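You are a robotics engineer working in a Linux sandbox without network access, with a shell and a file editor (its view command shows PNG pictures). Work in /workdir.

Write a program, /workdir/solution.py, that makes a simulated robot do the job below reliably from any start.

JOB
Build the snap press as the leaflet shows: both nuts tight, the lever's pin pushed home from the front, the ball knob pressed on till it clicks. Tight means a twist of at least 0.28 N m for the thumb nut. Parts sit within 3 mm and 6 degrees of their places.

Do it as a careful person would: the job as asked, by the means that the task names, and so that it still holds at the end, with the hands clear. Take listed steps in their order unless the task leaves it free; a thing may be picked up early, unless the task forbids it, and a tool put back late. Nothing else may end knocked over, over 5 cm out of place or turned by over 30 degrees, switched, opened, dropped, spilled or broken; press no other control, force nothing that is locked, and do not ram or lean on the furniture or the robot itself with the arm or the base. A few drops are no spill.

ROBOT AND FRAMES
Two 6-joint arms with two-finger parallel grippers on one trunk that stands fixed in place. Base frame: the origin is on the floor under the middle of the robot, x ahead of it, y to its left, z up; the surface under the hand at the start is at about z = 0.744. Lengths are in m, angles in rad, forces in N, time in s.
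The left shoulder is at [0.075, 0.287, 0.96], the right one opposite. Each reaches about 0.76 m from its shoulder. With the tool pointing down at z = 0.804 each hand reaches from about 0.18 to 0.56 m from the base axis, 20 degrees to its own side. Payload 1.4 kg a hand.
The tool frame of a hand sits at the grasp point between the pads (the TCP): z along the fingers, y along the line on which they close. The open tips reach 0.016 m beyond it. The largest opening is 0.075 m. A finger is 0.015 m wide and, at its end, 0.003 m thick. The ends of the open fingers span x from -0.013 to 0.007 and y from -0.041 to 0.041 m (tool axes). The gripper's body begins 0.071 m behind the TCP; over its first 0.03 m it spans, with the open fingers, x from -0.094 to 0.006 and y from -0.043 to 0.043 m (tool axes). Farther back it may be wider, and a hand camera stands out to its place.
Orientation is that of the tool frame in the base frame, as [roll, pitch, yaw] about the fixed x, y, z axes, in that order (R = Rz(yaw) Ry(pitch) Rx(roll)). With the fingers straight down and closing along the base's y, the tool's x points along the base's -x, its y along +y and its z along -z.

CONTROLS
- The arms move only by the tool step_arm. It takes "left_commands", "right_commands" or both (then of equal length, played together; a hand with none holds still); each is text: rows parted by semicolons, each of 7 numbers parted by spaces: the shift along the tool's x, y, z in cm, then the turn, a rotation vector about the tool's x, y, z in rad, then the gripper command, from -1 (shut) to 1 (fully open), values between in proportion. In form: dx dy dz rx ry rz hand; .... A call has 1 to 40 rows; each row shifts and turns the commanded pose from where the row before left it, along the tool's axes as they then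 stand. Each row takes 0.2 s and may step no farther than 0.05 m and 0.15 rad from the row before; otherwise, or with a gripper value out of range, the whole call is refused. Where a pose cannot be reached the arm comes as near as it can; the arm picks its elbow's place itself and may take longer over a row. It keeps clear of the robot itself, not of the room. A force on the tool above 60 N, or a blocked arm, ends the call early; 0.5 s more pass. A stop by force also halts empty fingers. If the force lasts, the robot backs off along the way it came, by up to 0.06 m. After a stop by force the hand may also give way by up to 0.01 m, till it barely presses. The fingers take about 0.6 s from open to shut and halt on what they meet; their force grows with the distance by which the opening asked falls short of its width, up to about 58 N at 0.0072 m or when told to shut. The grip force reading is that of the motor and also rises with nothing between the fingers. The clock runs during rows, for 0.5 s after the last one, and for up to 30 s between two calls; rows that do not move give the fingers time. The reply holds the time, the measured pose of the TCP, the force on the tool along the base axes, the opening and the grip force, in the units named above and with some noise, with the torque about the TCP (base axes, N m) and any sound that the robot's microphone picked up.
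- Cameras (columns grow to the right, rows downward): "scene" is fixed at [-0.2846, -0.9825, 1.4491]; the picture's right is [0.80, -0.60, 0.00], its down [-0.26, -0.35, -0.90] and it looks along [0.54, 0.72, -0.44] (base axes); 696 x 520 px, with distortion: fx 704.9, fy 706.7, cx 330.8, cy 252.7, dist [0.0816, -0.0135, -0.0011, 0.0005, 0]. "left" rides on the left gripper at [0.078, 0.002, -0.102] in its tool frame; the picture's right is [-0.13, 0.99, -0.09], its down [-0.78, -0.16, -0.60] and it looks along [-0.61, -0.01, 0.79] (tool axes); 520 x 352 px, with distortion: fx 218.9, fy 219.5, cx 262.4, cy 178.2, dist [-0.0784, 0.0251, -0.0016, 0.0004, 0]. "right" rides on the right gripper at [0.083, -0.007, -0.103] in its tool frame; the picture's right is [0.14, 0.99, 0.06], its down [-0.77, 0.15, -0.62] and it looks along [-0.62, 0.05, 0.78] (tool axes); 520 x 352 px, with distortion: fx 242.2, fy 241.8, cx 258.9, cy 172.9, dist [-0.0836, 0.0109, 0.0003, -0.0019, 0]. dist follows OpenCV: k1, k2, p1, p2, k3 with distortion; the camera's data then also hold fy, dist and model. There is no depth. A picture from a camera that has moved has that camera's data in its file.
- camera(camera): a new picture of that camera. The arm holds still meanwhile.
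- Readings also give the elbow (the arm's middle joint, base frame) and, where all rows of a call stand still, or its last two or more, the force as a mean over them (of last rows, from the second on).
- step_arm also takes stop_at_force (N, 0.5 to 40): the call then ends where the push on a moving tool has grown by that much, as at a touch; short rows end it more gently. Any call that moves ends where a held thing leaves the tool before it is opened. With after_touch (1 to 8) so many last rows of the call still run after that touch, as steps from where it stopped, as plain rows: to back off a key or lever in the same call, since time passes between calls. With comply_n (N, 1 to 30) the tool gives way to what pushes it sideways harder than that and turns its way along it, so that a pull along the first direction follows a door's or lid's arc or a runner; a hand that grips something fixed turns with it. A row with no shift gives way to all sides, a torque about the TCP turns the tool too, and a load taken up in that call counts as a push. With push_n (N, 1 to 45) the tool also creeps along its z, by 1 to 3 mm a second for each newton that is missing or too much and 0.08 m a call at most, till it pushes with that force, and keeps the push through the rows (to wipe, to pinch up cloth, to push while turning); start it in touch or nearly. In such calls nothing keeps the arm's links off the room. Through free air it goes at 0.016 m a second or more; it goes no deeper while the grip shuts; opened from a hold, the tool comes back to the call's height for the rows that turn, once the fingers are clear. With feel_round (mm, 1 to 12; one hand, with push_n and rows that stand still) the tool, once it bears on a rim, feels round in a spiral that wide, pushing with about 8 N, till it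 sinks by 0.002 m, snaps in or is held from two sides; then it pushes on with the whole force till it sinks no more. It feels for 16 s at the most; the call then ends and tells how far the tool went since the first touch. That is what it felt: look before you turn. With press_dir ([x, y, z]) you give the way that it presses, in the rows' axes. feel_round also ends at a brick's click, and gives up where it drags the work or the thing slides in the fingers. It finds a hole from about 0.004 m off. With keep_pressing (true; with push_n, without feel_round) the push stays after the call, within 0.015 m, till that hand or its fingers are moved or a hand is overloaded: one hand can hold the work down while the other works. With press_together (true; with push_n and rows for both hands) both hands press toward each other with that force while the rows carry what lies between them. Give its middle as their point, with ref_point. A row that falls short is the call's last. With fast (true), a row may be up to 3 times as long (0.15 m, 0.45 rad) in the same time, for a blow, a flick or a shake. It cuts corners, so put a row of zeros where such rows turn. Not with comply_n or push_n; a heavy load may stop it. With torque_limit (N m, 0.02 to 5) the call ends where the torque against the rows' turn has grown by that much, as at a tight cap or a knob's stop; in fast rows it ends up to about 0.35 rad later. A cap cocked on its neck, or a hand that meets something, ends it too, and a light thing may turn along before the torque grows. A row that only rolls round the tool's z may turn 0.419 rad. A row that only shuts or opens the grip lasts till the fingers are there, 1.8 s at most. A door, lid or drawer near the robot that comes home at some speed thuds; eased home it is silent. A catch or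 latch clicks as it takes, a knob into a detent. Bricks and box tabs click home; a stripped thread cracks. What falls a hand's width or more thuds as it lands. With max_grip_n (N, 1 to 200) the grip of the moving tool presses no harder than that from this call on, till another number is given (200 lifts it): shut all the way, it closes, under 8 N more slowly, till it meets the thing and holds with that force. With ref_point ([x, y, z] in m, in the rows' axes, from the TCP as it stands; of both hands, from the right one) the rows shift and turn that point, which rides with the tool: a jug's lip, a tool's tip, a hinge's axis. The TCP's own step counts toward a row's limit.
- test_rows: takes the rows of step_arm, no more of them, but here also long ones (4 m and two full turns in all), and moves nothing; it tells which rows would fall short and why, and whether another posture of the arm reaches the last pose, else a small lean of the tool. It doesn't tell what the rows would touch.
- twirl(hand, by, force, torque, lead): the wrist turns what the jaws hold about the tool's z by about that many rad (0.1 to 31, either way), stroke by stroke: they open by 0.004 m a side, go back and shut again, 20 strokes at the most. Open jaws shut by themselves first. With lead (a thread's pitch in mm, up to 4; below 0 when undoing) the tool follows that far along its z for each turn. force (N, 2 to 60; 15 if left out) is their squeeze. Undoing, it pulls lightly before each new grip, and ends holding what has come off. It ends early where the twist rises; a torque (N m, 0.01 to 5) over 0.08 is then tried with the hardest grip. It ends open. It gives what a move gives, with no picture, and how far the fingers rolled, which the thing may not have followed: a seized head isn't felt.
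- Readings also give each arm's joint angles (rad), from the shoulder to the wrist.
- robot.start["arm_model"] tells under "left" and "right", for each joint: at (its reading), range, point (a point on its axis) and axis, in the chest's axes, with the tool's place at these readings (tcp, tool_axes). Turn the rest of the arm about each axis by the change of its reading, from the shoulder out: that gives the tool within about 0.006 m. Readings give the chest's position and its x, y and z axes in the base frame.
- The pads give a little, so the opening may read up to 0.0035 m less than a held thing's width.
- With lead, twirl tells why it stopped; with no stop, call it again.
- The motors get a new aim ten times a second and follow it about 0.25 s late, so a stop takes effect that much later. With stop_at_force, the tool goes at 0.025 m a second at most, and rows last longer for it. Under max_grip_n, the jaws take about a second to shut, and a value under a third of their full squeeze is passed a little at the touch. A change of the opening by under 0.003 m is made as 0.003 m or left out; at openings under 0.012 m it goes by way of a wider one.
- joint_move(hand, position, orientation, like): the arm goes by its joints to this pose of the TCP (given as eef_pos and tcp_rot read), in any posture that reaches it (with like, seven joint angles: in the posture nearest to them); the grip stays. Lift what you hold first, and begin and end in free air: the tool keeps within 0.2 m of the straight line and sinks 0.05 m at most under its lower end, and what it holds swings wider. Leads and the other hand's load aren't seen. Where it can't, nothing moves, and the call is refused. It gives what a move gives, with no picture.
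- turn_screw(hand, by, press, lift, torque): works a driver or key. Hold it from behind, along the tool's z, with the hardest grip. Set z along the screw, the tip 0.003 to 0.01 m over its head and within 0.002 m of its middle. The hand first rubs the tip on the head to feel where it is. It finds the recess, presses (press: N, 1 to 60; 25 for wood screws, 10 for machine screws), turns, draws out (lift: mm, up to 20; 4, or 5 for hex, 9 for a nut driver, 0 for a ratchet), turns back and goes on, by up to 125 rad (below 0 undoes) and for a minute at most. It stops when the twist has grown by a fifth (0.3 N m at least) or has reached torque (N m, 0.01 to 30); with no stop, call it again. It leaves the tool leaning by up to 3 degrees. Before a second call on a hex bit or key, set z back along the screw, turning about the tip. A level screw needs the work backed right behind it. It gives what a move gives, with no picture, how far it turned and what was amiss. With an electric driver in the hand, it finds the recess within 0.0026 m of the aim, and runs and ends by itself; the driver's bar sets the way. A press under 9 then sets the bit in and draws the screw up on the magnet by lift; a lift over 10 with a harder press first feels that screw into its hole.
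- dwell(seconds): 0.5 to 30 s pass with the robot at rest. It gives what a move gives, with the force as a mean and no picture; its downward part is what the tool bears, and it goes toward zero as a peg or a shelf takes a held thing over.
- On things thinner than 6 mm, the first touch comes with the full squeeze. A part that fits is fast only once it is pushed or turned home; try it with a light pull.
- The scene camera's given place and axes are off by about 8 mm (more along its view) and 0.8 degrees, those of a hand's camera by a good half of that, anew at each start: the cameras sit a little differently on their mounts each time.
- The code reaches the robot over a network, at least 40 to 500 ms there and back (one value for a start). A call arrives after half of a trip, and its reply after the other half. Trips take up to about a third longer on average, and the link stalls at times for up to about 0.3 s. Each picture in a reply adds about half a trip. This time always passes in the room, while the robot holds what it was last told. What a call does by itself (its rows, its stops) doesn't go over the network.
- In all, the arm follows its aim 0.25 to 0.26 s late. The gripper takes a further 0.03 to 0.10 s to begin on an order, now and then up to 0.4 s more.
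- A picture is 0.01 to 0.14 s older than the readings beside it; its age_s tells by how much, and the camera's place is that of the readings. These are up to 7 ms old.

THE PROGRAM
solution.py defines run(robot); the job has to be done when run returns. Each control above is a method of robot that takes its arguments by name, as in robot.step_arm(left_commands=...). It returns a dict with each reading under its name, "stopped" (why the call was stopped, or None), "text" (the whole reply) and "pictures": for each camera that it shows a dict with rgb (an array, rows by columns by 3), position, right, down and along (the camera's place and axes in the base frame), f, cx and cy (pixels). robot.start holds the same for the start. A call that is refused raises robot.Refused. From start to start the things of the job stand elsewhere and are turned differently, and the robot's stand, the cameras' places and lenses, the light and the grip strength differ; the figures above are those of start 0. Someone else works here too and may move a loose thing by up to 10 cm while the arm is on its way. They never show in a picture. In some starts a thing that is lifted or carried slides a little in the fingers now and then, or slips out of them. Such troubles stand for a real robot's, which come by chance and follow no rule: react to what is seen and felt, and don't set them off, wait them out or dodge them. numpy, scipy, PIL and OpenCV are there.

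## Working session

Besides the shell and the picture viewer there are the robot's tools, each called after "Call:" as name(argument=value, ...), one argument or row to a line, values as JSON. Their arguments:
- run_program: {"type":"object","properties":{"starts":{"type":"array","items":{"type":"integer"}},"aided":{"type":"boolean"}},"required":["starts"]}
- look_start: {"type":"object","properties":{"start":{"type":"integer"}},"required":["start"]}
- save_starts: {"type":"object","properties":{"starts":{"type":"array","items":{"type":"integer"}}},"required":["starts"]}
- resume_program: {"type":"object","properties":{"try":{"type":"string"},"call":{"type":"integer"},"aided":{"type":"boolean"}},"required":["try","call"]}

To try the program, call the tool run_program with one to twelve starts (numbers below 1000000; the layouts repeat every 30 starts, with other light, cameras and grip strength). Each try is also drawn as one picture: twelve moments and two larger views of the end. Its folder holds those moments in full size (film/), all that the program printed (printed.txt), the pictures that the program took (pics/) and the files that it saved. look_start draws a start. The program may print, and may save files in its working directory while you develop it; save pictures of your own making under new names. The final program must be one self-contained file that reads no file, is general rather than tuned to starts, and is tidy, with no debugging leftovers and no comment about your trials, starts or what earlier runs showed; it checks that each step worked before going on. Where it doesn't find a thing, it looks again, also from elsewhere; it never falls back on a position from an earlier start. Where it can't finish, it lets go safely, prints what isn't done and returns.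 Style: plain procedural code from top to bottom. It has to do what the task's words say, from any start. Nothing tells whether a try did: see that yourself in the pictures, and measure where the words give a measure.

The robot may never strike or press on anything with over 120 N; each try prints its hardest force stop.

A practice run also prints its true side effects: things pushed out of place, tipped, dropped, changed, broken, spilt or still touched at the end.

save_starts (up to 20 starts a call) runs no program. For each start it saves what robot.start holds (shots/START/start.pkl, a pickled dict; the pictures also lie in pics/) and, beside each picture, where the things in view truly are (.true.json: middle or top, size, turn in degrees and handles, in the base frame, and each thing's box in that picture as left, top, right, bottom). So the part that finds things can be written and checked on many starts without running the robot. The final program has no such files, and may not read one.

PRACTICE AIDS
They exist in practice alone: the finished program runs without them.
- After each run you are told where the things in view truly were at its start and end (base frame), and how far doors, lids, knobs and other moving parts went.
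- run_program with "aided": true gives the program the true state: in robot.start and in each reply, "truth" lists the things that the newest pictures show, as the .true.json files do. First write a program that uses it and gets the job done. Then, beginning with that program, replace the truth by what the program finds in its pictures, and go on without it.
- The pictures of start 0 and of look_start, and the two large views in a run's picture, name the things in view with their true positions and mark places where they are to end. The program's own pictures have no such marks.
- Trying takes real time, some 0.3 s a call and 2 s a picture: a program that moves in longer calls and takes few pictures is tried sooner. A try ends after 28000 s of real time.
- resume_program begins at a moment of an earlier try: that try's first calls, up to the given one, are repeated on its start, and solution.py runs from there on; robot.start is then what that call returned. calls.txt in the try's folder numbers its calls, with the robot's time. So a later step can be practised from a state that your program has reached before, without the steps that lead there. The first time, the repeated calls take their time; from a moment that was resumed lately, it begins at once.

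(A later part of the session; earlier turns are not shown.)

Call:
run_program(
  starts=[109,100,105,103,98,76,77,78,80,81,82,83],
)

```text
start 109: the program ran to its end; ended at 2100 s after 1121 calls; force stops 0; side effects: none; picture: runs/045_start109/film.png
truly, at the start (base frame, m): die table middle [0.548, 0.378, 0.744], turned 134.0 degrees; edge fence middle [0.571, -0.246, 0.751], turned 23.0 degrees; lower die middle [0.444, -0.184, 0.771], turned -29.0 degrees; return spring middle [0.369, -0.136, 0.784], turned -92.0 degrees; return spring middle [0.365, -0.243, 0.784], turned -92.0 degrees; guide bar middle [0.27, 0.263, 0.762], turned 80.0 degrees; ram middle [0.464, -0.292, 0.789], turned 166.0 degrees; press head middle [0.513, 0.403, 0.779], turned -72.0 degrees; press lever middle [0.34, 0.3, 0.765], turned -92.0 degrees; pivot pin middle [0.454, -0.238, 0.766], turned 40.0 degrees; thumb nut middle [0.367, -0.189, 0.767], turned -147.0 degrees; thumb nut middle [0.363, -0.296, 0.767], turned 72.0 degrees; ball knob middle [0.286, -0.218, 0.752], turned -109.0 degrees; cone spring middle [0.339, -0.515, 0.77], turned -106.0 degrees; tension disc middle [0.355, -0.46, 0.764], turned -106.0 degrees; tension nut middle [0.398, -0.532, 0.768], turned -106.0 degrees
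truly, at the end (base frame, m): die table middle [0.384, 0.044, 0.761], turned 91.0 degrees; edge fence middle [0.422, 0.045, 0.768], turned -88.0 degrees; lower die middle [0.385, 0.044, 0.767], turned -36.0 degrees; return spring middle [0.387, -0.022, 0.779], turned 63.0 degrees; return spring middle [0.384, 0.111, 0.779], turned -24.0 degrees; guide bar middle [0.385, 0.044, 0.808], turned 91.0 degrees; ram middle [0.386, 0.044, 0.831], turned -153.0 degrees; press head middle [0.385, 0.044, 0.864], turned -89.0 degrees; press lever middle [0.383, 0.092, 0.879], turned 91.0 degrees; pivot pin middle [0.38, 0.021, 0.882], turned 91.0 degrees; thumb nut middle [0.383, 0.111, 0.856], turned -160.0 degrees; thumb nut middle [0.386, -0.022, 0.856], turned 87.0 degrees; ball knob middle [0.381, 0.167, 0.876], turned -4.0 degrees; parts board middle [0.339, 0.267, 0.747], turned -92.0 degrees; tension disc middle [0.355, -0.46, 0.764], turned -106.0 degrees; felt washer middle [0.414, -0.478, 0.764], turned -106.0 degrees
BUILT
2306

start 100: the program ran to its end; ended at 1981 s after 1166 calls; force stops 0; side effects: none; picture: runs/045_start100/film.png
truly, at the start (base frame, m): die table middle [0.712, 0.332, 0.746], turned 93.0 degrees; edge fence middle [0.365, -0.336, 0.752], turned 91.0 degrees; lower die middle [0.565, -0.145, 0.773], turned 119.0 degrees; return spring middle [0.469, -0.201, 0.786], turned -92.0 degrees; return spring middle [0.465, -0.306, 0.786], turned -92.0 degrees; guide bar middle [0.413, 0.243, 0.763], turned 75.0 degrees; ram middle [0.571, -0.253, 0.79], turned -134.0 degrees; press head middle [0.568, 0.198, 0.785], turned 80.0 degrees; press lever middle [0.512, 0.271, 0.766], turned -98.0 degrees; pivot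 pin middle [0.568, -0.199, 0.767], turned 107.0 degrees; thumb nut middle [0.467, -0.254, 0.768], turned 153.0 degrees; thumb nut middle [0.463, -0.358, 0.768], turned 17.0 degrees; ball knob middle [0.385, -0.23, 0.754], turned -131.0 degrees; peg board middle [0.466, -0.28, 0.753], turned -92.0 degrees; pin rack middle [0.568, -0.199, 0.757], turned -87.0 degrees; tension disc middle [0.451, -0.481, 0.765], turned -98.0 degrees
truly, at the end (base frame, m): die table middle [0.523, 0.004, 0.763], turned 88.0 degrees; lower die middle [0.524, 0.004, 0.769], turned 99.0 degrees; return spring middle [0.527, 0.07, 0.78], turned -69.0 degrees; return spring middle [0.52, -0.061, 0.78], turned -119.0 degrees; guide bar middle [0.524, 0.004, 0.809], turned 87.0 degrees; ram middle [0.524, 0.004, 0.831], turned -118.0 degrees; press head middle [0.524, 0.005, 0.864], turned -93.0 degrees; press lever middle [0.527, 0.052, 0.879], turned 87.0 degrees; pivot pin middle [0.518, -0.017, 0.881], turned -93.0 degrees; thumb nut middle [0.527, 0.069, 0.856], turned -136.0 degrees; thumb nut middle [0.52, -0.061, 0.856], turned 115.0 degrees; ball knob middle [0.531, 0.125, 0.876], turned -3.0 degrees; peg board middle [0.465, -0.28, 0.753], turned -92.0 degrees; tension disc middle [0.451, -0.481, 0.765], turned -98.0 degrees; parts board middle [0.508, 0.253, 0.749], turned -98.0 degrees; cone spring middle [0.444, -0.535, 0.771], turned -98.0 degrees
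BUILT
2011

start 105: the program ran to its end; ended at 1603 s after 874 calls; force stops 0; side effects: none; picture: runs/045_start105/film.png
truly, at the start (base frame, m): die table middle [0.5, 0.255, 0.749], turned 3.0 degrees; edge fence middle [0.667, -0.208, 0.756], turned -164.0 degrees; lower die middle [0.511, -0.106, 0.777], turned -175.0 degrees; return spring middle [0.408, -0.04, 0.791], turned -85.0 degrees; return spring middle [0.418, -0.151, 0.791], turned -85.0 degrees; guide bar middle [0.33, 0.402, 0.765], turned 92.0 degrees; ram middle [0.5, -0.221, 0.796], turned 141.0 degrees; press head middle [0.39, 0.238, 0.779], turned -166.0 degrees; press lever middle [0.413, 0.46, 0.768], turned -73.0 degrees; pivot pin middle [0.506, -0.163, 0.772], turned 27.0 degrees; thumb nut middle [0.413, -0.095, 0.773], turned -151.0 degrees; thumb nut middle [0.422, -0.206, 0.773], turned -84.0 degrees; ball knob middle [0.34, -0.07, 0.758], turned 161.0 degrees; tension disc middle [0.392, -0.381, 0.771], turned -42.0 degrees; cone spring middle [0.437, -0.421, 0.777], turned -42.0 degrees; felt washer middle [0.435, -0.333, 0.771], turned -42.0 degrees
truly, at the end (base frame, m): die table middle [0.448, 0.119, 0.767], turned -89.0 degrees; edge fence middle [0.487, 0.12, 0.774], turned 91.0 degrees; lower die middle [0.449, 0.119, 0.773], turned 172.0 degrees; return spring middle [0.448, 0.189, 0.785], turned 128.0 degrees; return spring middle [0.45, 0.049, 0.785], turned 84.0 degrees; guide bar middle [0.448, 0.119, 0.816], turned -89.0 degrees; ram middle [0.449, 0.119, 0.84], turned 174.0 degrees; press head middle [0.449, 0.12, 0.875], turned -90.0 degrees; press lever middle [0.449, 0.17, 0.89], turned 90.0 degrees; pivot pin middle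 [0.443, 0.096, 0.893], turned 91.0 degrees; thumb nut middle [0.448, 0.189, 0.866], turned 119.0 degrees; thumb nut middle [0.45, 0.05, 0.866], turned -174.0 degrees; ball knob middle [0.448, 0.248, 0.887], turned 11.0 degrees; tension disc middle [0.392, -0.381, 0.771], turned -42.0 degrees; felt washer middle [0.435, -0.333, 0.771], turned -42.0 degrees; cone spring middle [0.437, -0.421, 0.777], turned -42.0 degrees
BUILT
1762

start 103: the program ran to its end; ended at 4399 s after 2562 calls; force stops 0; side effects: none; picture: runs/045_start103/film.png
truly, at the start (base frame, m): die table middle [0.671, 0.377, 0.749], turned -109.0 degrees; edge fence middle [0.682, -0.312, 0.755], turned 104.0 degrees; lower die middle [0.497, -0.109, 0.776], turned -121.0 degrees; return spring middle [0.401, -0.155, 0.79], turned -90.0 degrees; return spring middle [0.4, -0.265, 0.79], turned -90.0 degrees; guide bar middle [0.339, 0.322, 0.766], turned 89.0 degrees; ram middle [0.51, -0.222, 0.795], turned -66.0 degrees; press head middle [0.583, 0.415, 0.778], turned 128.0 degrees; press lever middle [0.415, 0.337, 0.768], turned -91.0 degrees; pivot pin middle [0.503, -0.165, 0.771], turned -68.0 degrees; thumb nut middle [0.4, -0.21, 0.772], turned -33.0 degrees; thumb nut middle [0.399, -0.32, 0.772], turned 164.0 degrees; ball knob middle [0.324, -0.152, 0.757], turned -98.0 degrees; cone spring middle [0.334, -0.464, 0.776], turned -141.0 degrees; tension nut middle [0.375, -0.513, 0.773], turned -141.0 degrees; tension disc middle [0.38, -0.426, 0.769], turned -141.0 degrees
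truly, at the end (base frame, m): die table middle [0.464, 0.084, 0.766], turned 87.0 degrees; edge fence middle [0.501, 0.081, 0.773], turned 87.0 degrees; lower die middle [0.464, 0.084, 0.772], turned -136.0 degrees; return spring middle [0.468, 0.151, 0.784], turned -52.0 degrees; return spring middle [0.46, 0.015, 0.784], turned -125.0 degrees; guide bar middle [0.464, 0.083, 0.814], turned -93.0 degrees; ram middle [0.464, 0.083, 0.838], turned -38.0 degrees; press head middle [0.464, 0.084, 0.872], turned -94.0 degrees; press lever middle [0.307, -0.057, 0.748], turned 32.0 degrees; pivot pin middle [0.362, 0.132, 0.749], turned -81.0 degrees; thumb nut middle [0.468, 0.152, 0.864], turned 8.0 degrees; thumb nut middle [0.46, 0.015, 0.864], turned -124.0 degrees; ball knob middle [0.353, 0.049, 0.757], turned -75.0 degrees; tension disc middle [0.38, -0.426, 0.769], turned -141.0 degrees; cone spring middle [0.334, -0.464, 0.776], turned -141.0 degrees; parts board middle [0.428, 0.32, 0.751], turned -91.0 degrees
the knob cannot be fitted
4838

start 98: the program ran to its end; ended at 2112 s after 1284 calls; force stops 0; side effects: none; picture: runs/045_start98/film.png
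truly, at the start (base frame, m): die table middle [0.638, 0.301, 0.752], turned -10.0 degrees; edge fence middle [0.593, -0.4, 0.758], turned -149.0 degrees; lower die middle [0.502, -0.235, 0.78], turned -93.0 degrees; return spring middle [0.422, -0.182, 0.794], turned -105.0 degrees; return spring middle [0.394, -0.289, 0.794], turned -105.0 degrees; guide bar middle [0.341, 0.297, 0.769], turned 89.0 degrees; ram middle [0.513, -0.35, 0.798], turned -127.0 degrees; press head middle [0.634, 0.298, 0.788], turned -109.0 degrees; press lever middle [0.433, 0.298, 0.772], turned 110.0 degrees; pivot pin middle [0.508, -0.292, 0.774], turned -154.0 degrees; thumb nut middle [0.408, -0.236, 0.775], turned 44.0 degrees; thumb nut middle [0.379, -0.343, 0.775], turned -123.0 degrees; ball knob middle [0.308, -0.218, 0.76], turned -87.0 degrees; cone spring middle [0.367, -0.545, 0.776], turned -120.0 degrees; tension disc middle [0.394, -0.499, 0.77], turned -120.0 degrees; tension nut middle [0.417, -0.574, 0.774], turned -120.0 degrees
truly, at the end (base frame, m): die table middle [0.455, -0.021, 0.77], turned -91.0 degrees; edge fence middle [0.494, -0.022, 0.776], turned -91.0 degrees; lower die middle [0.455, -0.022, 0.776], turned -100.0 degrees; return spring middle [0.454, -0.091, 0.788], turned -146.0 degrees; return spring middle [0.456, 0.048, 0.788], turned -50.0 degrees; guide bar middle [0.455, -0.021, 0.818], turned -91.0 degrees; ram middle [0.455, -0.021, 0.842], turned -126.0 degrees; press head middle [0.455, -0.021, 0.877], turned -90.0 degrees; press lever middle [0.456, 0.029, 0.892], turned 90.0 degrees; pivot pin middle [0.449, -0.044, 0.895], turned 89.0 degrees; thumb nut middle [0.456, 0.048, 0.868], turned 162.0 degrees; thumb nut middle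 [0.454, -0.09, 0.868], turned -2.0 degrees; ball knob middle [0.456, 0.107, 0.889], turned -3.0 degrees; peg board middle [0.401, -0.263, 0.759], turned -105.0 degrees; parts board middle [0.425, 0.28, 0.754], turned -91.0 degrees; tension disc middle [0.394, -0.499, 0.77], turned -120.0 degrees
BUILT
2608

start 76: the program ran to its end; ended at 1709 s after 1004 calls; force stops 0; side effects: press pin on the floor; picture: runs/045_start76/film.png
truly, at the start (base frame, m): die table middle [0.665, 0.318, 0.752], turned -22.0 degrees; edge fence middle [0.49, -0.409, 0.758], turned 74.0 degrees; lower die middle [0.497, -0.179, 0.779], turned -158.0 degrees; return spring middle [0.425, -0.152, 0.793], turned -100.0 degrees; return spring middle [0.407, -0.26, 0.793], turned -100.0 degrees; guide bar middle [0.356, 0.258, 0.768], turned 93.0 degrees; ram middle [0.504, -0.292, 0.797], turned -127.0 degrees; press head middle [0.473, 0.397, 0.782], turned -100.0 degrees; press lever middle [0.41, 0.278, 0.771], turned 86.0 degrees; pivot pin middle [0.501, -0.236, 0.774], turned -54.0 degrees; thumb nut middle [0.416, -0.206, 0.775], turned -41.0 degrees; thumb nut middle [0.397, -0.313, 0.775], turned 111.0 degrees; ball knob middle [0.34, -0.132, 0.76], turned -83.0 degrees; cone spring middle [0.375, -0.535, 0.775], turned -114.0 degrees; tension disc middle [0.396, -0.487, 0.769], turned -114.0 degrees; tension nut middle [0.426, -0.558, 0.773], turned -114.0 degrees
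truly, at the end (base frame, m): die table middle [0.449, -0.004, 0.769], turned -93.0 degrees; lower die middle [0.449, -0.003, 0.775], turned -173.0 degrees; return spring middle [0.446, -0.071, 0.787], turned 94.0 degrees; return spring middle [0.453, 0.064, 0.787], turned -64.0 degrees; guide bar middle [0.449, -0.004, 0.817], turned 87.0 degrees; ram middle [0.449, -0.004, 0.84], turned -80.0 degrees; press head middle [0.449, -0.004, 0.875], turned -93.0 degrees; press lever middle [0.451, 0.045, 0.886], turned 98.0 degrees; thumb nut middle [0.453, 0.064, 0.866], turned 85.0 degrees; thumb nut middle [0.446, -0.072, 0.866], turned -87.0 degrees; ball knob middle [0.455, 0.122, 0.875], turned -12.0 degrees; parts board middle [0.406, 0.267, 0.753], turned -89.0 degrees; tension disc middle [0.396, -0.487, 0.769], turned -114.0 degrees; peg board middle [0.411, -0.233, 0.759], turned -100.0 degrees; cone spring middle [0.375, -0.535, 0.775], turned -114.0 degrees; felt washer middle [0.447, -0.509, 0.769], turned -114.0 degrees
BUILT
1957

start 77: the program ran to its end; ended at 2354 s after 1238 calls; force stops 0; side effects: none; picture: runs/045_start77/film.png
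truly, at the start (base frame, m): die table middle [0.741, 0.347, 0.746], turned 19.0 degrees; edge fence middle [0.584, -0.309, 0.752], turned 19.0 degrees; lower die middle [0.527, -0.13, 0.773], turned -91.0 degrees; return spring middle [0.445, -0.109, 0.787], turned -105.0 degrees; return spring middle [0.418, -0.215, 0.787], turned -105.0 degrees; guide bar middle [0.362, 0.323, 0.763], turned 91.0 degrees; ram middle [0.498, -0.239, 0.792], turned 64.0 degrees; press head middle [0.506, 0.195, 0.768], turned 175.0 degrees; press lever middle [0.453, 0.361, 0.766], turned 111.0 degrees; pivot pin middle [0.512, -0.185, 0.768], turned -55.0 degrees; thumb nut middle [0.432, -0.162, 0.769], turned 35.0 degrees; thumb nut middle [0.404, -0.267, 0.769], turned 146.0 degrees; ball knob middle [0.341, -0.221, 0.754], turned -60.0 degrees; peg board middle [0.425, -0.188, 0.753], turned -105.0 degrees; pin rack middle [0.512, -0.185, 0.757], turned -105.0 degrees; tension disc middle [0.382, -0.444, 0.766], turned -119.0 degrees
truly, at the end (base frame, m): die table middle [0.482, 0.032, 0.764], turned -92.0 degrees; edge fence middle [0.519, 0.029, 0.77], turned 86.0 degrees; lower die middle [0.481, 0.032, 0.769], turned -120.0 degrees; return spring middle [0.477, -0.036, 0.781], turned 46.0 degrees; return spring middle [0.487, 0.1, 0.781], turned -68.0 degrees; guide bar middle [0.482, 0.032, 0.811], turned -94.0 degrees; ram middle [0.481, 0.032, 0.835], turned 98.0 degrees; press head middle [0.482, 0.032, 0.869], turned -94.0 degrees; press lever middle [0.485, 0.081, 0.884], turned 79.0 degrees; pivot pin middle [0.474, 0.009, 0.887], turned 86.0 degrees; thumb nut middle [0.487, 0.1, 0.86], turned 141.0 degrees; thumb nut middle [0.476, -0.036, 0.86],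 turned -19.0 degrees; ball knob middle [0.491, 0.158, 0.881], turned -1.0 degrees; tension disc middle [0.382, -0.444, 0.766], turned -119.0 degrees; cone spring middle [0.354, -0.494, 0.772], turned -119.0 degrees; felt washer middle [0.435, -0.474, 0.766], turned -119.0 degrees
BUILT
2564

start 78: the program ran to its end; ended at 1865 s after 982 calls; force stops 0; side effects: none; picture: runs/045_start78/film.png
truly, at the start (base frame, m): die table middle [0.723, 0.219, 0.737], turned -164.0 degrees; edge fence middle [0.581, -0.517, 0.744], turned -26.0 degrees; lower die middle [0.457, -0.281, 0.765], turned 63.0 degrees; return spring middle [0.382, -0.245, 0.778], turned -98.0 degrees; return spring middle [0.367, -0.354, 0.778], turned -98.0 degrees; guide bar middle [0.365, 0.259, 0.755], turned 85.0 degrees; ram middle [0.505, -0.384, 0.783], turned -143.0 degrees; press head middle [0.56, 0.28, 0.769], turned -159.0 degrees; press lever middle [0.444, 0.229, 0.758], turned 81.0 degrees; pivot pin middle [0.481, -0.333, 0.759], turned 75.0 degrees; thumb nut middle [0.375, -0.299, 0.76], turned 166.0 degrees; thumb nut middle [0.359, -0.408, 0.76], turned 53.0 degrees; ball knob middle [0.313, -0.264, 0.745], turned 172.0 degrees; peg board middle [0.371, -0.326, 0.745], turned -98.0 degrees; parts board middle [0.438, 0.216, 0.74], turned -110.0 degrees; pin rack middle [0.481, -0.333, 0.748], turned -65.0 degrees
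truly, at the end (base frame, m): die table middle [0.447, -0.063, 0.755], turned 85.0 degrees; edge fence middle [0.485, -0.066, 0.761], turned 85.0 degrees; lower die middle [0.447, -0.063, 0.761], turned 59.0 degrees; return spring middle [0.454, 0.006, 0.772], turned 42.0 degrees; return spring middle [0.441, -0.131, 0.772], turned -102.0 degrees; guide bar middle [0.447, -0.063, 0.803], turned -95.0 degrees; ram middle [0.447, -0.063, 0.826], turned -99.0 degrees; press head middle [0.447, -0.063, 0.86], turned -95.0 degrees; press lever middle [0.452, -0.014, 0.876], turned 86.0 degrees; pivot pin middle [0.439, -0.086, 0.879], turned 85.0 degrees; thumb nut middle [0.453, 0.005, 0.852], turned 108.0 degrees; thumb nut middle [0.441, -0.131, 0.852], turned 44.0 degrees; ball knob middle [0.459, 0.062, 0.873], turned -3.0 degrees; peg board middle [0.371, -0.327, 0.745], turned -98.0 degrees; parts board middle [0.438, 0.216, 0.74], turned -110.0 degrees; pin rack middle [0.481, -0.332, 0.748], turned -65.0 degrees
BUILT
1968

start 80: the program ran to its end; ended at 1962 s after 1009 calls; force stops 0; side effects: none; picture: runs/045_start80/film.png
truly, at the start (base frame, m): die table middle [0.61, 0.469, 0.751], turned -66.0 degrees; edge fence middle [0.638, -0.217, 0.757], turned 143.0 degrees; lower die middle [0.444, -0.095, 0.778], turned -164.0 degrees; return spring middle [0.336, -0.063, 0.791], turned -75.0 degrees; return spring middle [0.365, -0.167, 0.791], turned -75.0 degrees; guide bar middle [0.294, 0.325, 0.767], turned 79.0 degrees; ram middle [0.484, -0.199, 0.796], turned -177.0 degrees; press head middle [0.457, 0.459, 0.776], turned -143.0 degrees; press lever middle [0.364, 0.37, 0.77], turned -91.0 degrees; pivot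 pin middle [0.464, -0.147, 0.772], turned 138.0 degrees; thumb nut middle [0.351, -0.115, 0.773], turned 118.0 degrees; thumb nut middle [0.379, -0.219, 0.773], turned -11.0 degrees; ball knob middle [0.407, 0.009, 0.759], turned -67.0 degrees; cone spring middle [0.353, -0.374, 0.777], turned -79.0 degrees; tension disc middle [0.343, -0.317, 0.771], turned -79.0 degrees; tension nut middle [0.415, -0.363, 0.775], turned -79.0 degrees
truly, at the end (base frame, m): die table middle [0.393, 0.144, 0.768], turned 92.0 degrees; edge fence middle [0.431, 0.145, 0.774], turned -88.0 degrees; lower die middle [0.394, 0.144, 0.774], turned -105.0 degrees; return spring middle [0.396, 0.076, 0.785], turned -46.0 degrees; return spring middle [0.391, 0.21, 0.785], turned -75.0 degrees; guide bar middle [0.393, 0.143, 0.815], turned -88.0 degrees; ram middle [0.394, 0.143, 0.838], turned -127.0 degrees; press head middle [0.394, 0.144, 0.872], turned -88.0 degrees; press lever middle [0.392, 0.192, 0.887], turned 85.0 degrees; pivot pin middle [0.389, 0.12, 0.89], turned -87.0 degrees; thumb nut middle [0.391, 0.211, 0.864], turned -10.0 degrees; thumb nut middle [0.396, 0.076, 0.864], turned -93.0 degrees; ball knob middle [0.389, 0.268, 0.884], turned 6.0 degrees; cone spring middle [0.353, -0.374, 0.777], turned -79.0 degrees; tension disc middle [0.343, -0.317, 0.771], turned -79.0 degrees; tension nut middle [0.415, -0.363, 0.775], turned -79.0 degrees
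BUILT
2141

start 81: the program ran to its end; ended at 1427 s after 853 calls; force stops 0; side effects: none; picture: runs/045_start81/film.png
truly, at the start (base frame, m): die table middle [0.58, 0.331, 0.738], turned 31.0 degrees; edge fence middle [0.615, -0.331, 0.745], turned -136.0 degrees; lower die middle [0.451, -0.264, 0.766], turned 5.0 degrees; return spring middle [0.373, -0.159, 0.779], turned -92.0 degrees; return spring middle [0.369, -0.267, 0.779], turned -92.0 degrees; guide bar middle [0.343, 0.257, 0.755], turned 115.0 degrees; ram middle [0.478, -0.373, 0.784], turned -7.0 degrees; press head middle [0.465, 0.349, 0.777], turned -70.0 degrees; press lever middle [0.415, 0.303, 0.755], turned 104.0 degrees; pivot pin middle [0.465, -0.319, 0.76], turned 175.0 degrees; thumb nut middle [0.371, -0.213, 0.761], turned 74.0 degrees; thumb nut middle [0.368, -0.321, 0.761], turned 104.0 degrees; ball knob middle [0.302, -0.316, 0.747], turned 87.0 degrees; peg board middle [0.37, -0.24, 0.746], turned -92.0 degrees; pin rack middle [0.465, -0.319, 0.749], turned -76.0 degrees; parts board middle [0.409, 0.292, 0.74], turned -76.0 degrees
truly, at the end (base frame, m): die table middle [0.431, -0.011, 0.756], turned -91.0 degrees; edge fence middle [0.469, -0.011, 0.762], turned -92.0 degrees; lower die middle [0.432, -0.01, 0.762], turned -1.0 degrees; return spring middle [0.433, 0.057, 0.773], turned -65.0 degrees; return spring middle [0.43, -0.078, 0.773], turned 170.0 degrees; guide bar middle [0.431, -0.011, 0.803], turned 89.0 degrees; ram middle [0.432, -0.011, 0.827], turned 54.0 degrees; press head middle [0.432, -0.011, 0.861], turned -92.0 degrees; press lever middle [0.433, 0.038, 0.876], turned 88.0 degrees; pivot pin middle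 [0.425, -0.034, 0.879], turned 89.0 degrees; thumb nut middle [0.433, 0.057, 0.852], turned -122.0 degrees; thumb nut middle [0.43, -0.078, 0.852], turned -90.0 degrees; ball knob middle [0.435, 0.114, 0.873], turned 176.0 degrees; parts board middle [0.409, 0.292, 0.74], turned -76.0 degrees; peg board middle [0.37, -0.24, 0.746], turned -92.0 degrees; pin rack middle [0.465, -0.319, 0.749], turned -76.0 degrees
BUILT
1502

start 82: the program ran to its end; ended at 2221 s after 1281 calls; force stops 0; side effects: press knob is still touched; picture: runs/045_start82/film.png
truly, at the start (base frame, m): die table middle [0.621, 0.354, 0.744], turned 4.0 degrees; edge fence middle [0.588, -0.363, 0.75], turned -89.0 degrees; lower die middle [0.505, -0.295, 0.77], turned -111.0 degrees; return spring middle [0.398, -0.252, 0.783], turned -110.0 degrees; return spring middle [0.362, -0.35, 0.783], turned -110.0 degrees; guide bar middle [0.337, 0.283, 0.762], turned -95.0 degrees; ram middle [0.479, -0.398, 0.787], turned 62.0 degrees; press head middle [0.422, 0.054, 0.781], turned -51.0 degrees; press lever middle [0.405, 0.3, 0.764], turned -82.0 degrees; pivot pin middle [0.492, -0.347, 0.765], turned 58.0 degrees; thumb nut middle [0.38, -0.301, 0.766], turned 173.0 degrees; thumb nut middle [0.345, -0.398, 0.766], turned 21.0 degrees; ball knob middle [0.258, -0.304, 0.752], turned -67.0 degrees; peg board middle [0.371, -0.325, 0.751], turned -110.0 degrees; parts board middle [0.413, 0.28, 0.747], turned -82.0 degrees; pin rack middle [0.492, -0.347, 0.754], turned -104.0 degrees
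truly, at the end (base frame, m): die table middle [0.412, -0.033, 0.761], turned -90.0 degrees; edge fence middle [0.449, -0.034, 0.767], turned 90.0 degrees; lower die middle [0.413, -0.033, 0.766], turned -77.0 degrees; return spring middle [0.412, -0.097, 0.777], turned -141.0 degrees; return spring middle [0.412, 0.031, 0.777], turned 27.0 degrees; guide bar middle [0.413, -0.033, 0.806], turned 90.0 degrees; ram middle [0.412, -0.034, 0.828], turned 114.0 degrees; press head middle [0.412, -0.033, 0.86], turned -90.0 degrees; press lever middle [0.416, 0.014, 0.875], turned 85.0 degrees; pivot pin middle [0.406, -0.055, 0.878], turned -90.0 degrees; thumb nut middle [0.413, 0.032, 0.852], turned 70.0 degrees; thumb nut middle [0.412, -0.098, 0.852], turned -167.0 degrees; ball knob middle [0.42, 0.086, 0.871], turned -5.0 degrees; parts board middle [0.413, 0.28, 0.747], turned -82.0 degrees; leaflet middle [0.624, -0.034, 0.871], turned -90.0 degrees; peg board middle [0.371, -0.325, 0.751], turned -110.0 degrees
the knob cannot be fitted
2676

start 83: the program ran to its end; ended at 2141 s after 1229 calls; force stops 0; side effects: none; picture: runs/045_start83/film.png
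truly, at the start (base frame, m): die table middle [0.733, 0.295, 0.741], turned -89.0 degrees; edge fence middle [0.557, -0.437, 0.748], turned 6.0 degrees; lower die middle [0.536, -0.17, 0.769], turned -89.0 degrees; return spring middle [0.424, -0.184, 0.782], turned -94.0 degrees; return spring middle [0.418, -0.293, 0.782], turned -94.0 degrees; guide bar middle [0.399, 0.226, 0.757], turned 109.0 degrees; ram middle [0.525, -0.283, 0.787], turned -127.0 degrees; press head middle [0.582, 0.318, 0.763], turned 165.0 degrees; press lever middle [0.463, 0.226, 0.76], turned -101.0 degrees; pivot pin middle [0.531, -0.227, 0.763], turned 3.0 degrees; thumb nut middle [0.421, -0.239, 0.764], turned -9.0 degrees; thumb nut middle [0.414, -0.348, 0.764], turned 63.0 degrees; ball knob middle [0.354, -0.155, 0.749], turned -105.0 degrees; peg board middle [0.419, -0.266, 0.749], turned -94.0 degrees; pin rack middle [0.531, -0.227, 0.752], turned -96.0 degrees; parts board middle [0.466, 0.213, 0.743], turned -101.0 degrees
truly, at the end (base frame, m): die table middle [0.486, -0.009, 0.759], turned 87.0 degrees; edge fence middle [0.524, -0.012, 0.765], turned 87.0 degrees; lower die middle [0.486, -0.01, 0.765], turned -103.0 degrees; return spring middle [0.49, 0.059, 0.776], turned -62.0 degrees; return spring middle [0.483, -0.078, 0.776], turned 87.0 degrees; guide bar middle [0.486, -0.01, 0.807], turned 87.0 degrees; ram middle [0.486, -0.01, 0.83], turned -101.0 degrees; press head middle [0.487, -0.01, 0.864], turned -93.0 degrees; press lever middle [0.489, 0.039, 0.88], turned 83.0 degrees; pivot pin middle [0.48, -0.033, 0.882], turned 87.0 degrees; thumb nut middle [0.489, 0.058, 0.856], turned -16.0 degrees; thumb nut middle [0.483, -0.078, 0.856],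 turned 90.0 degrees; ball knob middle [0.492, 0.115, 0.877], turned -4.0 degrees; peg board middle [0.419, -0.266, 0.749], turned -93.0 degrees; parts board middle [0.466, 0.213, 0.743], turned -101.0 degrees; tension disc middle [0.448, -0.54, 0.759], turned -106.0 degrees
BUILT
2397
```

```bash
cd /workdir; f=runs/045_start76/log.txt; n=$(grep -n 'CHECKPOINT.* 10 pin' $f | cut -d: -f1); tail -n +$n $f | cut -c1-140 | head -120
```

```text
CHECKPOINT 773 10 pin t=1322
pick lever left 2.4 skew 0
   look 776 l ba73 sp53 pe76 lo75 ra68 gu60 le64 di65 fe67 kn92
   look 778 l ba65 he62 sp42 gu70 le61 di60! kn89
   look 782 l he64 sp65 gu65 le57
grip lever left w 9.7 9.5 s 0.969 [-0.3 -1.2 -0.5]
   look 787 l 
carry lever 0.5
   look 790 l he66 nu64 ra77 gu63 di71 fe68
   look 791 r ba59 he64 sp67 nu53 nu58 lo69 ra54 gu57 di63
       [ 0.   0.  27.4] None [-2.2 -1.2 31.2] [-0.4  0.3 -0.2] [-0.2 -0.8 -2.1]
       [-1.  -1.  27.4] [0. 0. 0.] [-2.6 -1.4 30.7] [-0.5  0.3 -0.2] [ 0.3  0.5 -0.7]
       [-1.  -1.  27.4] [-0.295  0.27  -1.5  ] [-8.4  1.3 19.5] [ 0.3  2.6 -0.7] [-1.9 -0.3 -3.2]
       [-8.4  1.3 27.4] [0. 0. 0.] [-8.9  1.2 29.6] [0.4 4.7 0.1] [-0.9  0.1 -2.5]
       [-3.   0.  25.4] None [-3.9 -0.  26.9] [0.  5.1 0.2] [-1.2 -1.  -1.3]
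   look 797 l he66 sp52 nu58 ra62 gu68 di73 fe67
   look 798 r ba59! he58 sp66 nu53 nu58 lo69 ra51 gu56 di60
       [-3.   0.  23.4] None [-4.8  0.7 23.3] [ 0.2  5.3 -0.1] [-1.1 -1.1 -1.3]
       [-3.   0.  23.4] None [-4.6  0.6 23.3] [0.2 5.4 0.1] [-0.3 -1.2 -1.5]
       [-3.   0.  23.4] None [-4.4 -0.  23.7] [-0.   5.2 -0.1] [ 0.1  0.6 -1.6]
       [-3.   0.  18.4] [ 0.   0.  -2.5] [-4.2  0.8 18.5] [0.2 5.2 0.2] [-1.1  0.3  1.5]
       [-2.  -0.4 18.4] [ 0.45  0.   -2.5 ] [-2.4  0.2 18.8] [0.2 5.  0.1] [-1.4 -0.4 -0.6]
       [-1.  -0.5 18.4] [ 0.9  0.  -2.5] [-1.   2.7 11.3] [1.2 5.2 0.3] [-1.8  0.5 -1.8]
entered lever 1
       [ 0.  5. 12.] [0. 0. 0.] [-1.1  4.8 11.2] [0.1 0.2 0. ] [ 0.5 -0.9 -1.6]
       [ 0.  5. -1.] [-0.  -0.  -1.5] [-1.2  5.4 -0.9] [ 0.2 -0.   0.1] [-0.1 -0.6  1.2]
       [ 0. -3. -1.] (0, -2.0, -1) [-1.4  0.1 -0.1] [0.2 0.3 0.3] [-0.3  6.   1.3]
   look 808 l he71 sp54 nu45 gu69 di69 fe70
   look 809 r ba56 he65 sp67 nu55 nu57 lo67 ra49 gu56 di62
   place [ 0.3  2.4 -0.3 -0.1 -1.4  0.7]
   look 811 r pe75 ra68
   look 814 r sp72 pe78 ra63 kn77
find_near pin [0.   0.   0.08 0.   0.09 0.09 0.1 ] [ 0.502 -0.232  0.779] [0. 0. 1.]
confirm pin [0.6  0.64] [-111.5 -204.2  -74.1   23.8   87.6   23.1]
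   look 816 r ra65
confirm pin [0.5] [-111.5 -205.3  -73.9   24.3   88.    22.6]
pick pin right 1.0 skew 0
   look 818 r pe76 ra63 pi84
   look 820 r pe73 ra58 pi80
   look 824 r pe73 ra60 pi82
grip pin right w 17.0 15.9 s 0.969 [ 0.2 -0.9  0.5]
   look 828 r 
carry pin 0.3
   look 830 r ba65 he68 sp61 sp83 nu87 nu84 lo63 ra58 gu61 di72 fe75
   look 831 l he77 sp58 nu48 gu63 di71 fe71
slid? pin [0.74 0.33] [0.64 0.61]
       [ 0.   0.  34.2] None [ 0.3 -0.9 34.3] [-0.1  0.1  0. ] [-0.8  0.2 -0.5]
       [ 0.3 -0.9 34.2] [0. 0. 0.] [-0.2 -0.9 34. ] [ 0.2  5.4 -0.3] [-0.3 -0.9 -0.7]
       [-3.   0.  32.2] None [-3.9 -1.  33.3] [-0.   5.4  0.4] [-1.1 -0.8  0.1]
   look 835 r ba66 he74 sp71 sp76 nu44 nu65 lo61 ra58 gu65 di73 fe77
   look 836 l he80 sp57 nu40 gu63 di72 fe70
slid? pin [0.54 0.35] [0.55 0.6 ]
Trying again: the pin has turned in the fingers
   look 839 l he76 sp51 nu42 gu69 di71 fe69
   look 840 r he61 nu89 ra76 gu65
entered lever 1
       [ 0.  5. 12.] [0. 0. 0.] [-0.9  3.5 10.3] [ 0.1 -0.2 -0.1] [-0.4 -0.5 -2.4]
       [ 0.  5. -1.] [-0.  -0.  -1.5] [-0.8  5.5 -0.5] [ 0.2 -0.   0. ] [-0.2  0.5 -0.1]
       [ 0. -3. -1.] (0, -2.0, -1) [-0.8  2.   0.3] [ 0.2 -0.1 -0.1] [-0.3  5.1  1.1]
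   look 844 l he74 sp55 nu49 gu70 di73 fe69
   look 845 r he58 nu92 ra75 gu66
   place [-0.8  1.8  0.   0.1 -0.5 -0.1]
carry pin 5.5
aside pin 1000
   look 847 r ba64 he72 sp68 sp77 nu59 nu50 lo66 ra46 gu68 di65
   look 848 l he75 sp60 nu52 gu71 di72 fe70
slid? pin [0.71 0.38] [0.64 0.6 ]
       [ 0.   0.  34.1] None [-1.9  0.8 35.7] [0.3 0.5 0. ] [ 0.7  1.3 -0.7]
       [-1.9  0.8 34.1] [0. 0. 0.] [-1.7  0.4 33.9] [ 0.   4.7 -0.2] [-0.5 -0.8 -0.8]
       [-3.   0.  32.1] None [-3.8 -0.7 32.1] [0.2 5.2 0.1] [-1.3 -2.3 -0.3]
   look 852 r ba62 he66 sp71 sp77 nu58 nu44 lo62 ra55 gu64 di63
   look 853 l he75 sp54 nu50 gu69 di70 fe70
slid? pin [0.63 0.36] [0.6  0.58]
       [-3.   0.  30.1] None [-4.6 -0.3 30.2] [0.  5.2 0.2] [-0.2 -0.8 -0.4]
       [-3.   0.  25.1] [ 0.   0.  -2.5] [-1.2  1.6 23.2] [-0.1  4.5 -0.3] [-3.9 -0.4  0.7]
       [-2.  -0.8 25.1] [ 0.45  0.   -2.5 ] [-0.5  1.8 23.4] [ 0.1  4.6 -0.4] [-1.3  1.  -0.6]
       [-1.  -1.7 25.1] [ 0.9  0.  -2.5] [ 1.2  1.6 23.5] [ 0.1  4.5 -0.5] [-2.9  0.9 -0.2]
       [ 0.  -2.5 25.1] [ 1.35  0.   -2.5 ] [ 3.6  0.8 23.4] [ 0.2  4.4 -0.6] [-3.   1.   0.2]
       [ 3.6  0.8 21.4] [ 0.6  0.  -7. ] [ 3.1  1.6 23.5] [ 0.3  5.  -0.1] [-10.   -0.9  -0.5]
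       [ 1.6  0.8 21.5] [-0.109 -0.057 -7.   ] [ 3.   2.1 24. ] [1.6 0.5 0.9] [-7.9  1.6  0.2]
       [ 1.6  0.8 22. ] [ -0.148  -0.131 -10.   ] [ 2.3  2.4 24.1] [-0.1  0.7 -1.1] [-12.1   0.1   0.4]
       [ 1.6  0.8 22.1] [ -0.101  -0.203 -13.   ] [ 2.   3.4 24.5] [ 0.7 -0.6  0.3] [-13.6   0.5   0.7]
       [ 1.6  0.8 22.5] [ -0.067  -0.407 -16.   ] [ 1.6  2.9 24.3] [ 1.   1.3 -1.6] [-15.5   3.    0.5]
       [ 1.6  0.8 22.3] [ -0.007  -0.403 -19.   ] [ 1.2  3.8 24.3] [-0.4  0.5  0.4] [-20.3  -1.5   0.4]
       [ 1.6  0.8 22.3] [  0.071  -0.65  -22.   ] [10.9  3.2 19.1] [ 0.4 -2.  -2.3] [-17.7   1.    0.1]
entered pin 1
carry pin 0.3
       [ 0.   0.  19.1] [0. 0. 0.] [ 2.9 -7.  14.3] [-1.5 -0.6  0.4] [-0.1  0.8 -0.6]
   look 867 l he75 sp46 nu49 gu69 di70 fe69
   look 868 r ba66 he69 sp77 nu58 nu46 lo68 ra52 gu72 di79!
   pressed [ 2.3 -6.9 16.1 -1.  -0.1  0.2]
Trying again: the pin does not pass the lever
       [ 2.4 -7.3 47. ] [0. 0. 1.] [ 0.5 -8.1 52.2] [0.6 0.9 0.3] [ 0.8  0.5 -0.2]
   look 872 l he73 sp54 nu56 gu74 di70 fe69
   look 873 r nu57 gu69
entered lever 1
       [ 0.  5. 12.] [0. 0. 0.] [-0.9  5.7  8.8] [ 0.2  0.3 -0.2] [-0.9 -1.4 -2.3]
       [ 0.  5. -1.] [-0.  -0.  -1.5] [-0.7  6.8 -0.6] [ 0.4 -0.1  0.2] [-0.1  0.6 -1.4]
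       [ 0. -3. -1.] (0, -2.0, -1) [-1.   1.6 -0.1] [ 0.2 -0.1  0.1] [-1.8  5.7 -0.7]
   look 877 l he75 sp52 nu46 gu73 di71 fe68
   look 878 r nu64 gu72
   place [-0.6  2.  -0.1  0.2  0.4  0.2]
carry pin 1.2
   look 881 r ba64 he74 sp73 sp77 nu74 lo60 ra45 gu71 di67 fe81
   look 882 l he73 sp49 nu47 gu69 di70 fe68
slid? pin [0.54 0.3 ] [0.52 0.58]
       [ 0.   0.  34.1] None [ 4.7  0.7 33.3] [-0.1 -0.4 -0.2] [ 0.5 -0.7 -1.3]
       [ 4.7  0.7 34.1] [0. 0. 0.] [ 0.4 -1.1 36.4] [-4.1 -1.5  0.4] [-0.5  0.   0.9]
       [ 1.5 -2.6 32.1] None [-0.9 -3.1 32.7] [-4.3 -2.2  0.4] [-0.6 -0.5  0.3]
   look 886 r ba61 he71 sp65 sp75 nu82 lo57 ra46 gu66 di63 fe76
   look 887 l he74 sp52 nu46 gu69 di69 fe69
slid? pin [0.52 0.32] [0.52 0.46]
       [ 1.5 -2.6 30.1] None [-0.2 -3.1 32.5] [-4.5 -2.1  0.1] [0.5 0.3 0. ]
       [ 1.5 -2.6 30.1] None [ 0.7 -3.1 30.9] [-4.4 -2.5  0.3] [-1.2 -0.4  0.7]
       [ 1.5 -2.6 30.1] None [ 2.4 -2.4 29.4] [-4.4 -2.5 -0.2] [-0.3 -0.7  0.9]
       [ 1.5 -2.6 30.1] None [ 0.1 -3.4 31.3] [-4.2 -2.4  0.3] [-0.6 -0.6  0. ]
       [ 1.5 -2.6 30.1] None [-1.4 -2.9 29.4] [-4.6 -1.9  0.1] [ 0.5  0.5 -0.4]
       [ 1.5 -2.6 30.1] None [ 4.1 -3.2 30.4] [-4.4 -2.7 -0.2] [-0.1 -0.1 -1.6]
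       [ 1.5 -2.6 25.1] [-0.   0.  -2.5] [10.3 -6.  17.2] [-5.7 -3.6 -0.6] [-0.2  0.2  0.8]
       [10.3 -6.  34.1] [0. 0. 0.] [15.2 -6.  32.8] [4.4 2.2 0. ] [ 0.4  0.8 -0.6]
```

```bash
cd /workdir; f=runs/045_start76/log.txt; n=$(grep -n 'look 887' $f | cut -d: -f1); tail -n +$n $f | grep -v '^ *\[' | cut -c1-120 | head -70; cat tools/mm.py; grep -n "^def " tools/lib.py
```

```text
   look 887 l he74 sp52 nu46 gu69 di69 fe69
slid? pin [0.52 0.32] [0.52 0.46]
   look 897 r ba67 he75 sp65 sp76 nu49 lo64 ra43 gu70 di65 fe75
   look 898 l he74 sp50 nu46 gu68 di68 fe68
entered pin 2
carry pin 0.3
   look 907 l he74 sp53 nu43 gu73 di67 fe69
   look 908 r he63 sp83 nu67 nu74 ra62 gu67
slid? pin [0.65 0.3 ] [0.58 0.54]
   pressed [ 29.2   3.4 -38.6  -3.   -5.9  -3.2]
   look 912 r he60 ra74 nu68 ra62 gu70 le81
   look 916 l he57 sp56 ra78 nu45 pi26 gu64 di76 fe69 kn81
confirm pin [0.21 0.43] [-0.8  0.2  4.  -0.9  2.8  0.1]
confirm lever [0.78 0.51] [-0.2 -0.  -0.  -1.3  0.2 -0.5]
   look 919 r he43 sp59 pe75 ra73 nu65 ra39 gu61 le68!
   look 921 r he45 nu58 nu32 gu65 le47 di79 fe62
confirm pin [0.11 0.42] [ 0.2  0.1  4.1  0.3 -0.6 -0. ]
find_near pin [0.03 0.   0.04 0.   0.   0.02 0.02] [ 0.432 -0.143  0.763] [-0.121  0.677 -0.726]
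   look 923 r ba76 he62 sp72 sp74 nu74 nu69 lo62 ra55 gu68 le70 di70
confirm pin [0.11 0.43 0.35] [ 0.2  0.1  4.   0.2 -0.5 -0. ]
find_near pin [0.04 0.04 0.04 0.04 0.   0.03 0.02] [ 0.534 -0.134  0.785] [0.091 0.832 0.548]
   look 925 r ba66 he66 sp67 sp66 pe82 ra77 nu48 nu56 lo73 ra62 gu56 le72 di70
confirm pin [0.14 0.28 0.51 0.4 ] [-0.   0.2 -0.4 -1.7  2.   0.1]
DONE lever [ 2.9  0.9  1.1 -6.6 -2.6  2.1]
DONE pin [-0.   0.2 -0.4 -1.7  2.   0.1]
CHECKPOINT 925 11 knob t=1602
pick knob left 0.8 skew 0
   look 928 l ba65 he78 sp68 pe77 ra77 nu95 lo57 ra67 pi14 gu71 di70 fe82 kn81
   look 930 l ba57 he73 sp67 pe76 ra78 nu87 lo64! gu69 di72 fe73 kn77
   look 934 l ba65 he64 sp70 pe72 ra66 gu75! di88 kn72
grip knob left w 32.1 32.1 s 0.968 [ 0.4 -0.7 -0.8]
   look 938 l ba67! he70 sp56 nu90 gu67 di79 fe90
carry knob 0.3
   look 941 l ba63 he49 sp64 nu40 gu42 le49 di71 fe62
   look 942 r he46 nu51 ra48 le26
   look 947 l ba70 he54 sp61! nu64 gu59 le51 di56
   look 948 r he42 nu55 ra51 le64!
   look 962 l ba70 he57 sp65 nu51 gu55 le55 di57
   look 963 r he50 nu43 ra46 le70
   look 975 l ba67 he59 sp64 nu59 pi44 gu56 le57 di60
   look 976 r he51 nu46 ra64 le73
entered knob 3
   look 990 l ba76 he58 sp69 nu62 pi48 gu50 le56 di59
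   look 991 r he55 nu54 ra47 le69
   swing -1.8
   look 993 l ba76 he59 nu64 pi46 gu47 le58 di57
   look 994 r he51 nu58 ra55 le67!
   swing -1.4
   look 996 l ba72 he56 sp60 nu58 pi45 gu51 le58 di60!
   look 997 r he56 nu49 ra53 le70
   swing 0.5
   look 1001 l ba71 he61 pe82 ra76 nu62 pi36 gu48 le59 di68
   look 1002 r he50 nu47 ra43 le64!
confirm knob [0.73 0.57] [ 0.3  0.4  0.2  3.8 -2.5 -0.3]
DONE knob [ 0.3  0.4  0.2  3.8 -2.5 -0.3]
BUILT
CHECKPOINT 1004 end t=1709
"""mm.py RUN scale cols [crop x0,y0,x1,y1] n n n : montage of annotated pictures"""
import sys,glob,cv2,numpy as np
run,k,cols=sys.argv[1],float(sys.argv[2]),int(sys.argv[3]); a=sys.argv[4:]; crop=None; ims=[]
for x in a:
    if ',' in x: crop=eval(x); continue
    if '_start' in x: run=x; continue
    f=min(glob.glob('/workdir/runs/%s/a[0-9]*.jpg'%run),key=lambda f:abs(int(f[-9:-5])-int(x))) if x.isdigit() else '/workdir/runs/%s/%s'%(run,x); im=cv2.imread(f)
    if crop: im=im[crop[1]:crop[3],crop[0]:crop[2]]
    im=cv2.resize(im,None,fx=k,fy=k,interpolation=cv2.INTER_AREA if k<1 else cv2.INTER_CUBIC); cv2.putText(im,x,(3,13),0,.45,(0,255,0)); ims.append(im)
while len(ims)%cols: ims.append(ims[0]*0)
cv2.imwrite('/workdir/view/a.png',np.vstack([np.hstack(ims[i:i+cols]) for i in range(0,len(ims),cols)]))
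5:def tile(ims,n,path='/workdir/view/a.png'):
9:def survey_shots(i): return pickle.load(open('/workdir/survey/%d.pkl'%i,'rb'))
10:def readpose(r,h): return pose(r[h+'_eef_pos'],Rotation.from_euler('xyz',r[h+'_tcp_rot']).as_rotvec())
11:def campose(p):
13:def truth_of(S):
19:def draw(shot,k=2,names=None,extra=None):
29:def fake_begin(S):
31:def plot(series,w=520,h=260,title=''):
38:def ckpt(run,n):
41:def picture(path):
43:def loadshot(run,n):
47:def replay(run,c,ns):
53:def dots(s,names,k=.6):
59:def after(run,n0,ns):
65:def closeup(s,name,half=32,k=5,marks=True,gain=1.0):
```

```bash
cd /workdir; python tools/mm.py 045_start76 0.75 3 828 830 831 852 853 867 868 881 882
```

```text
(no output)
```

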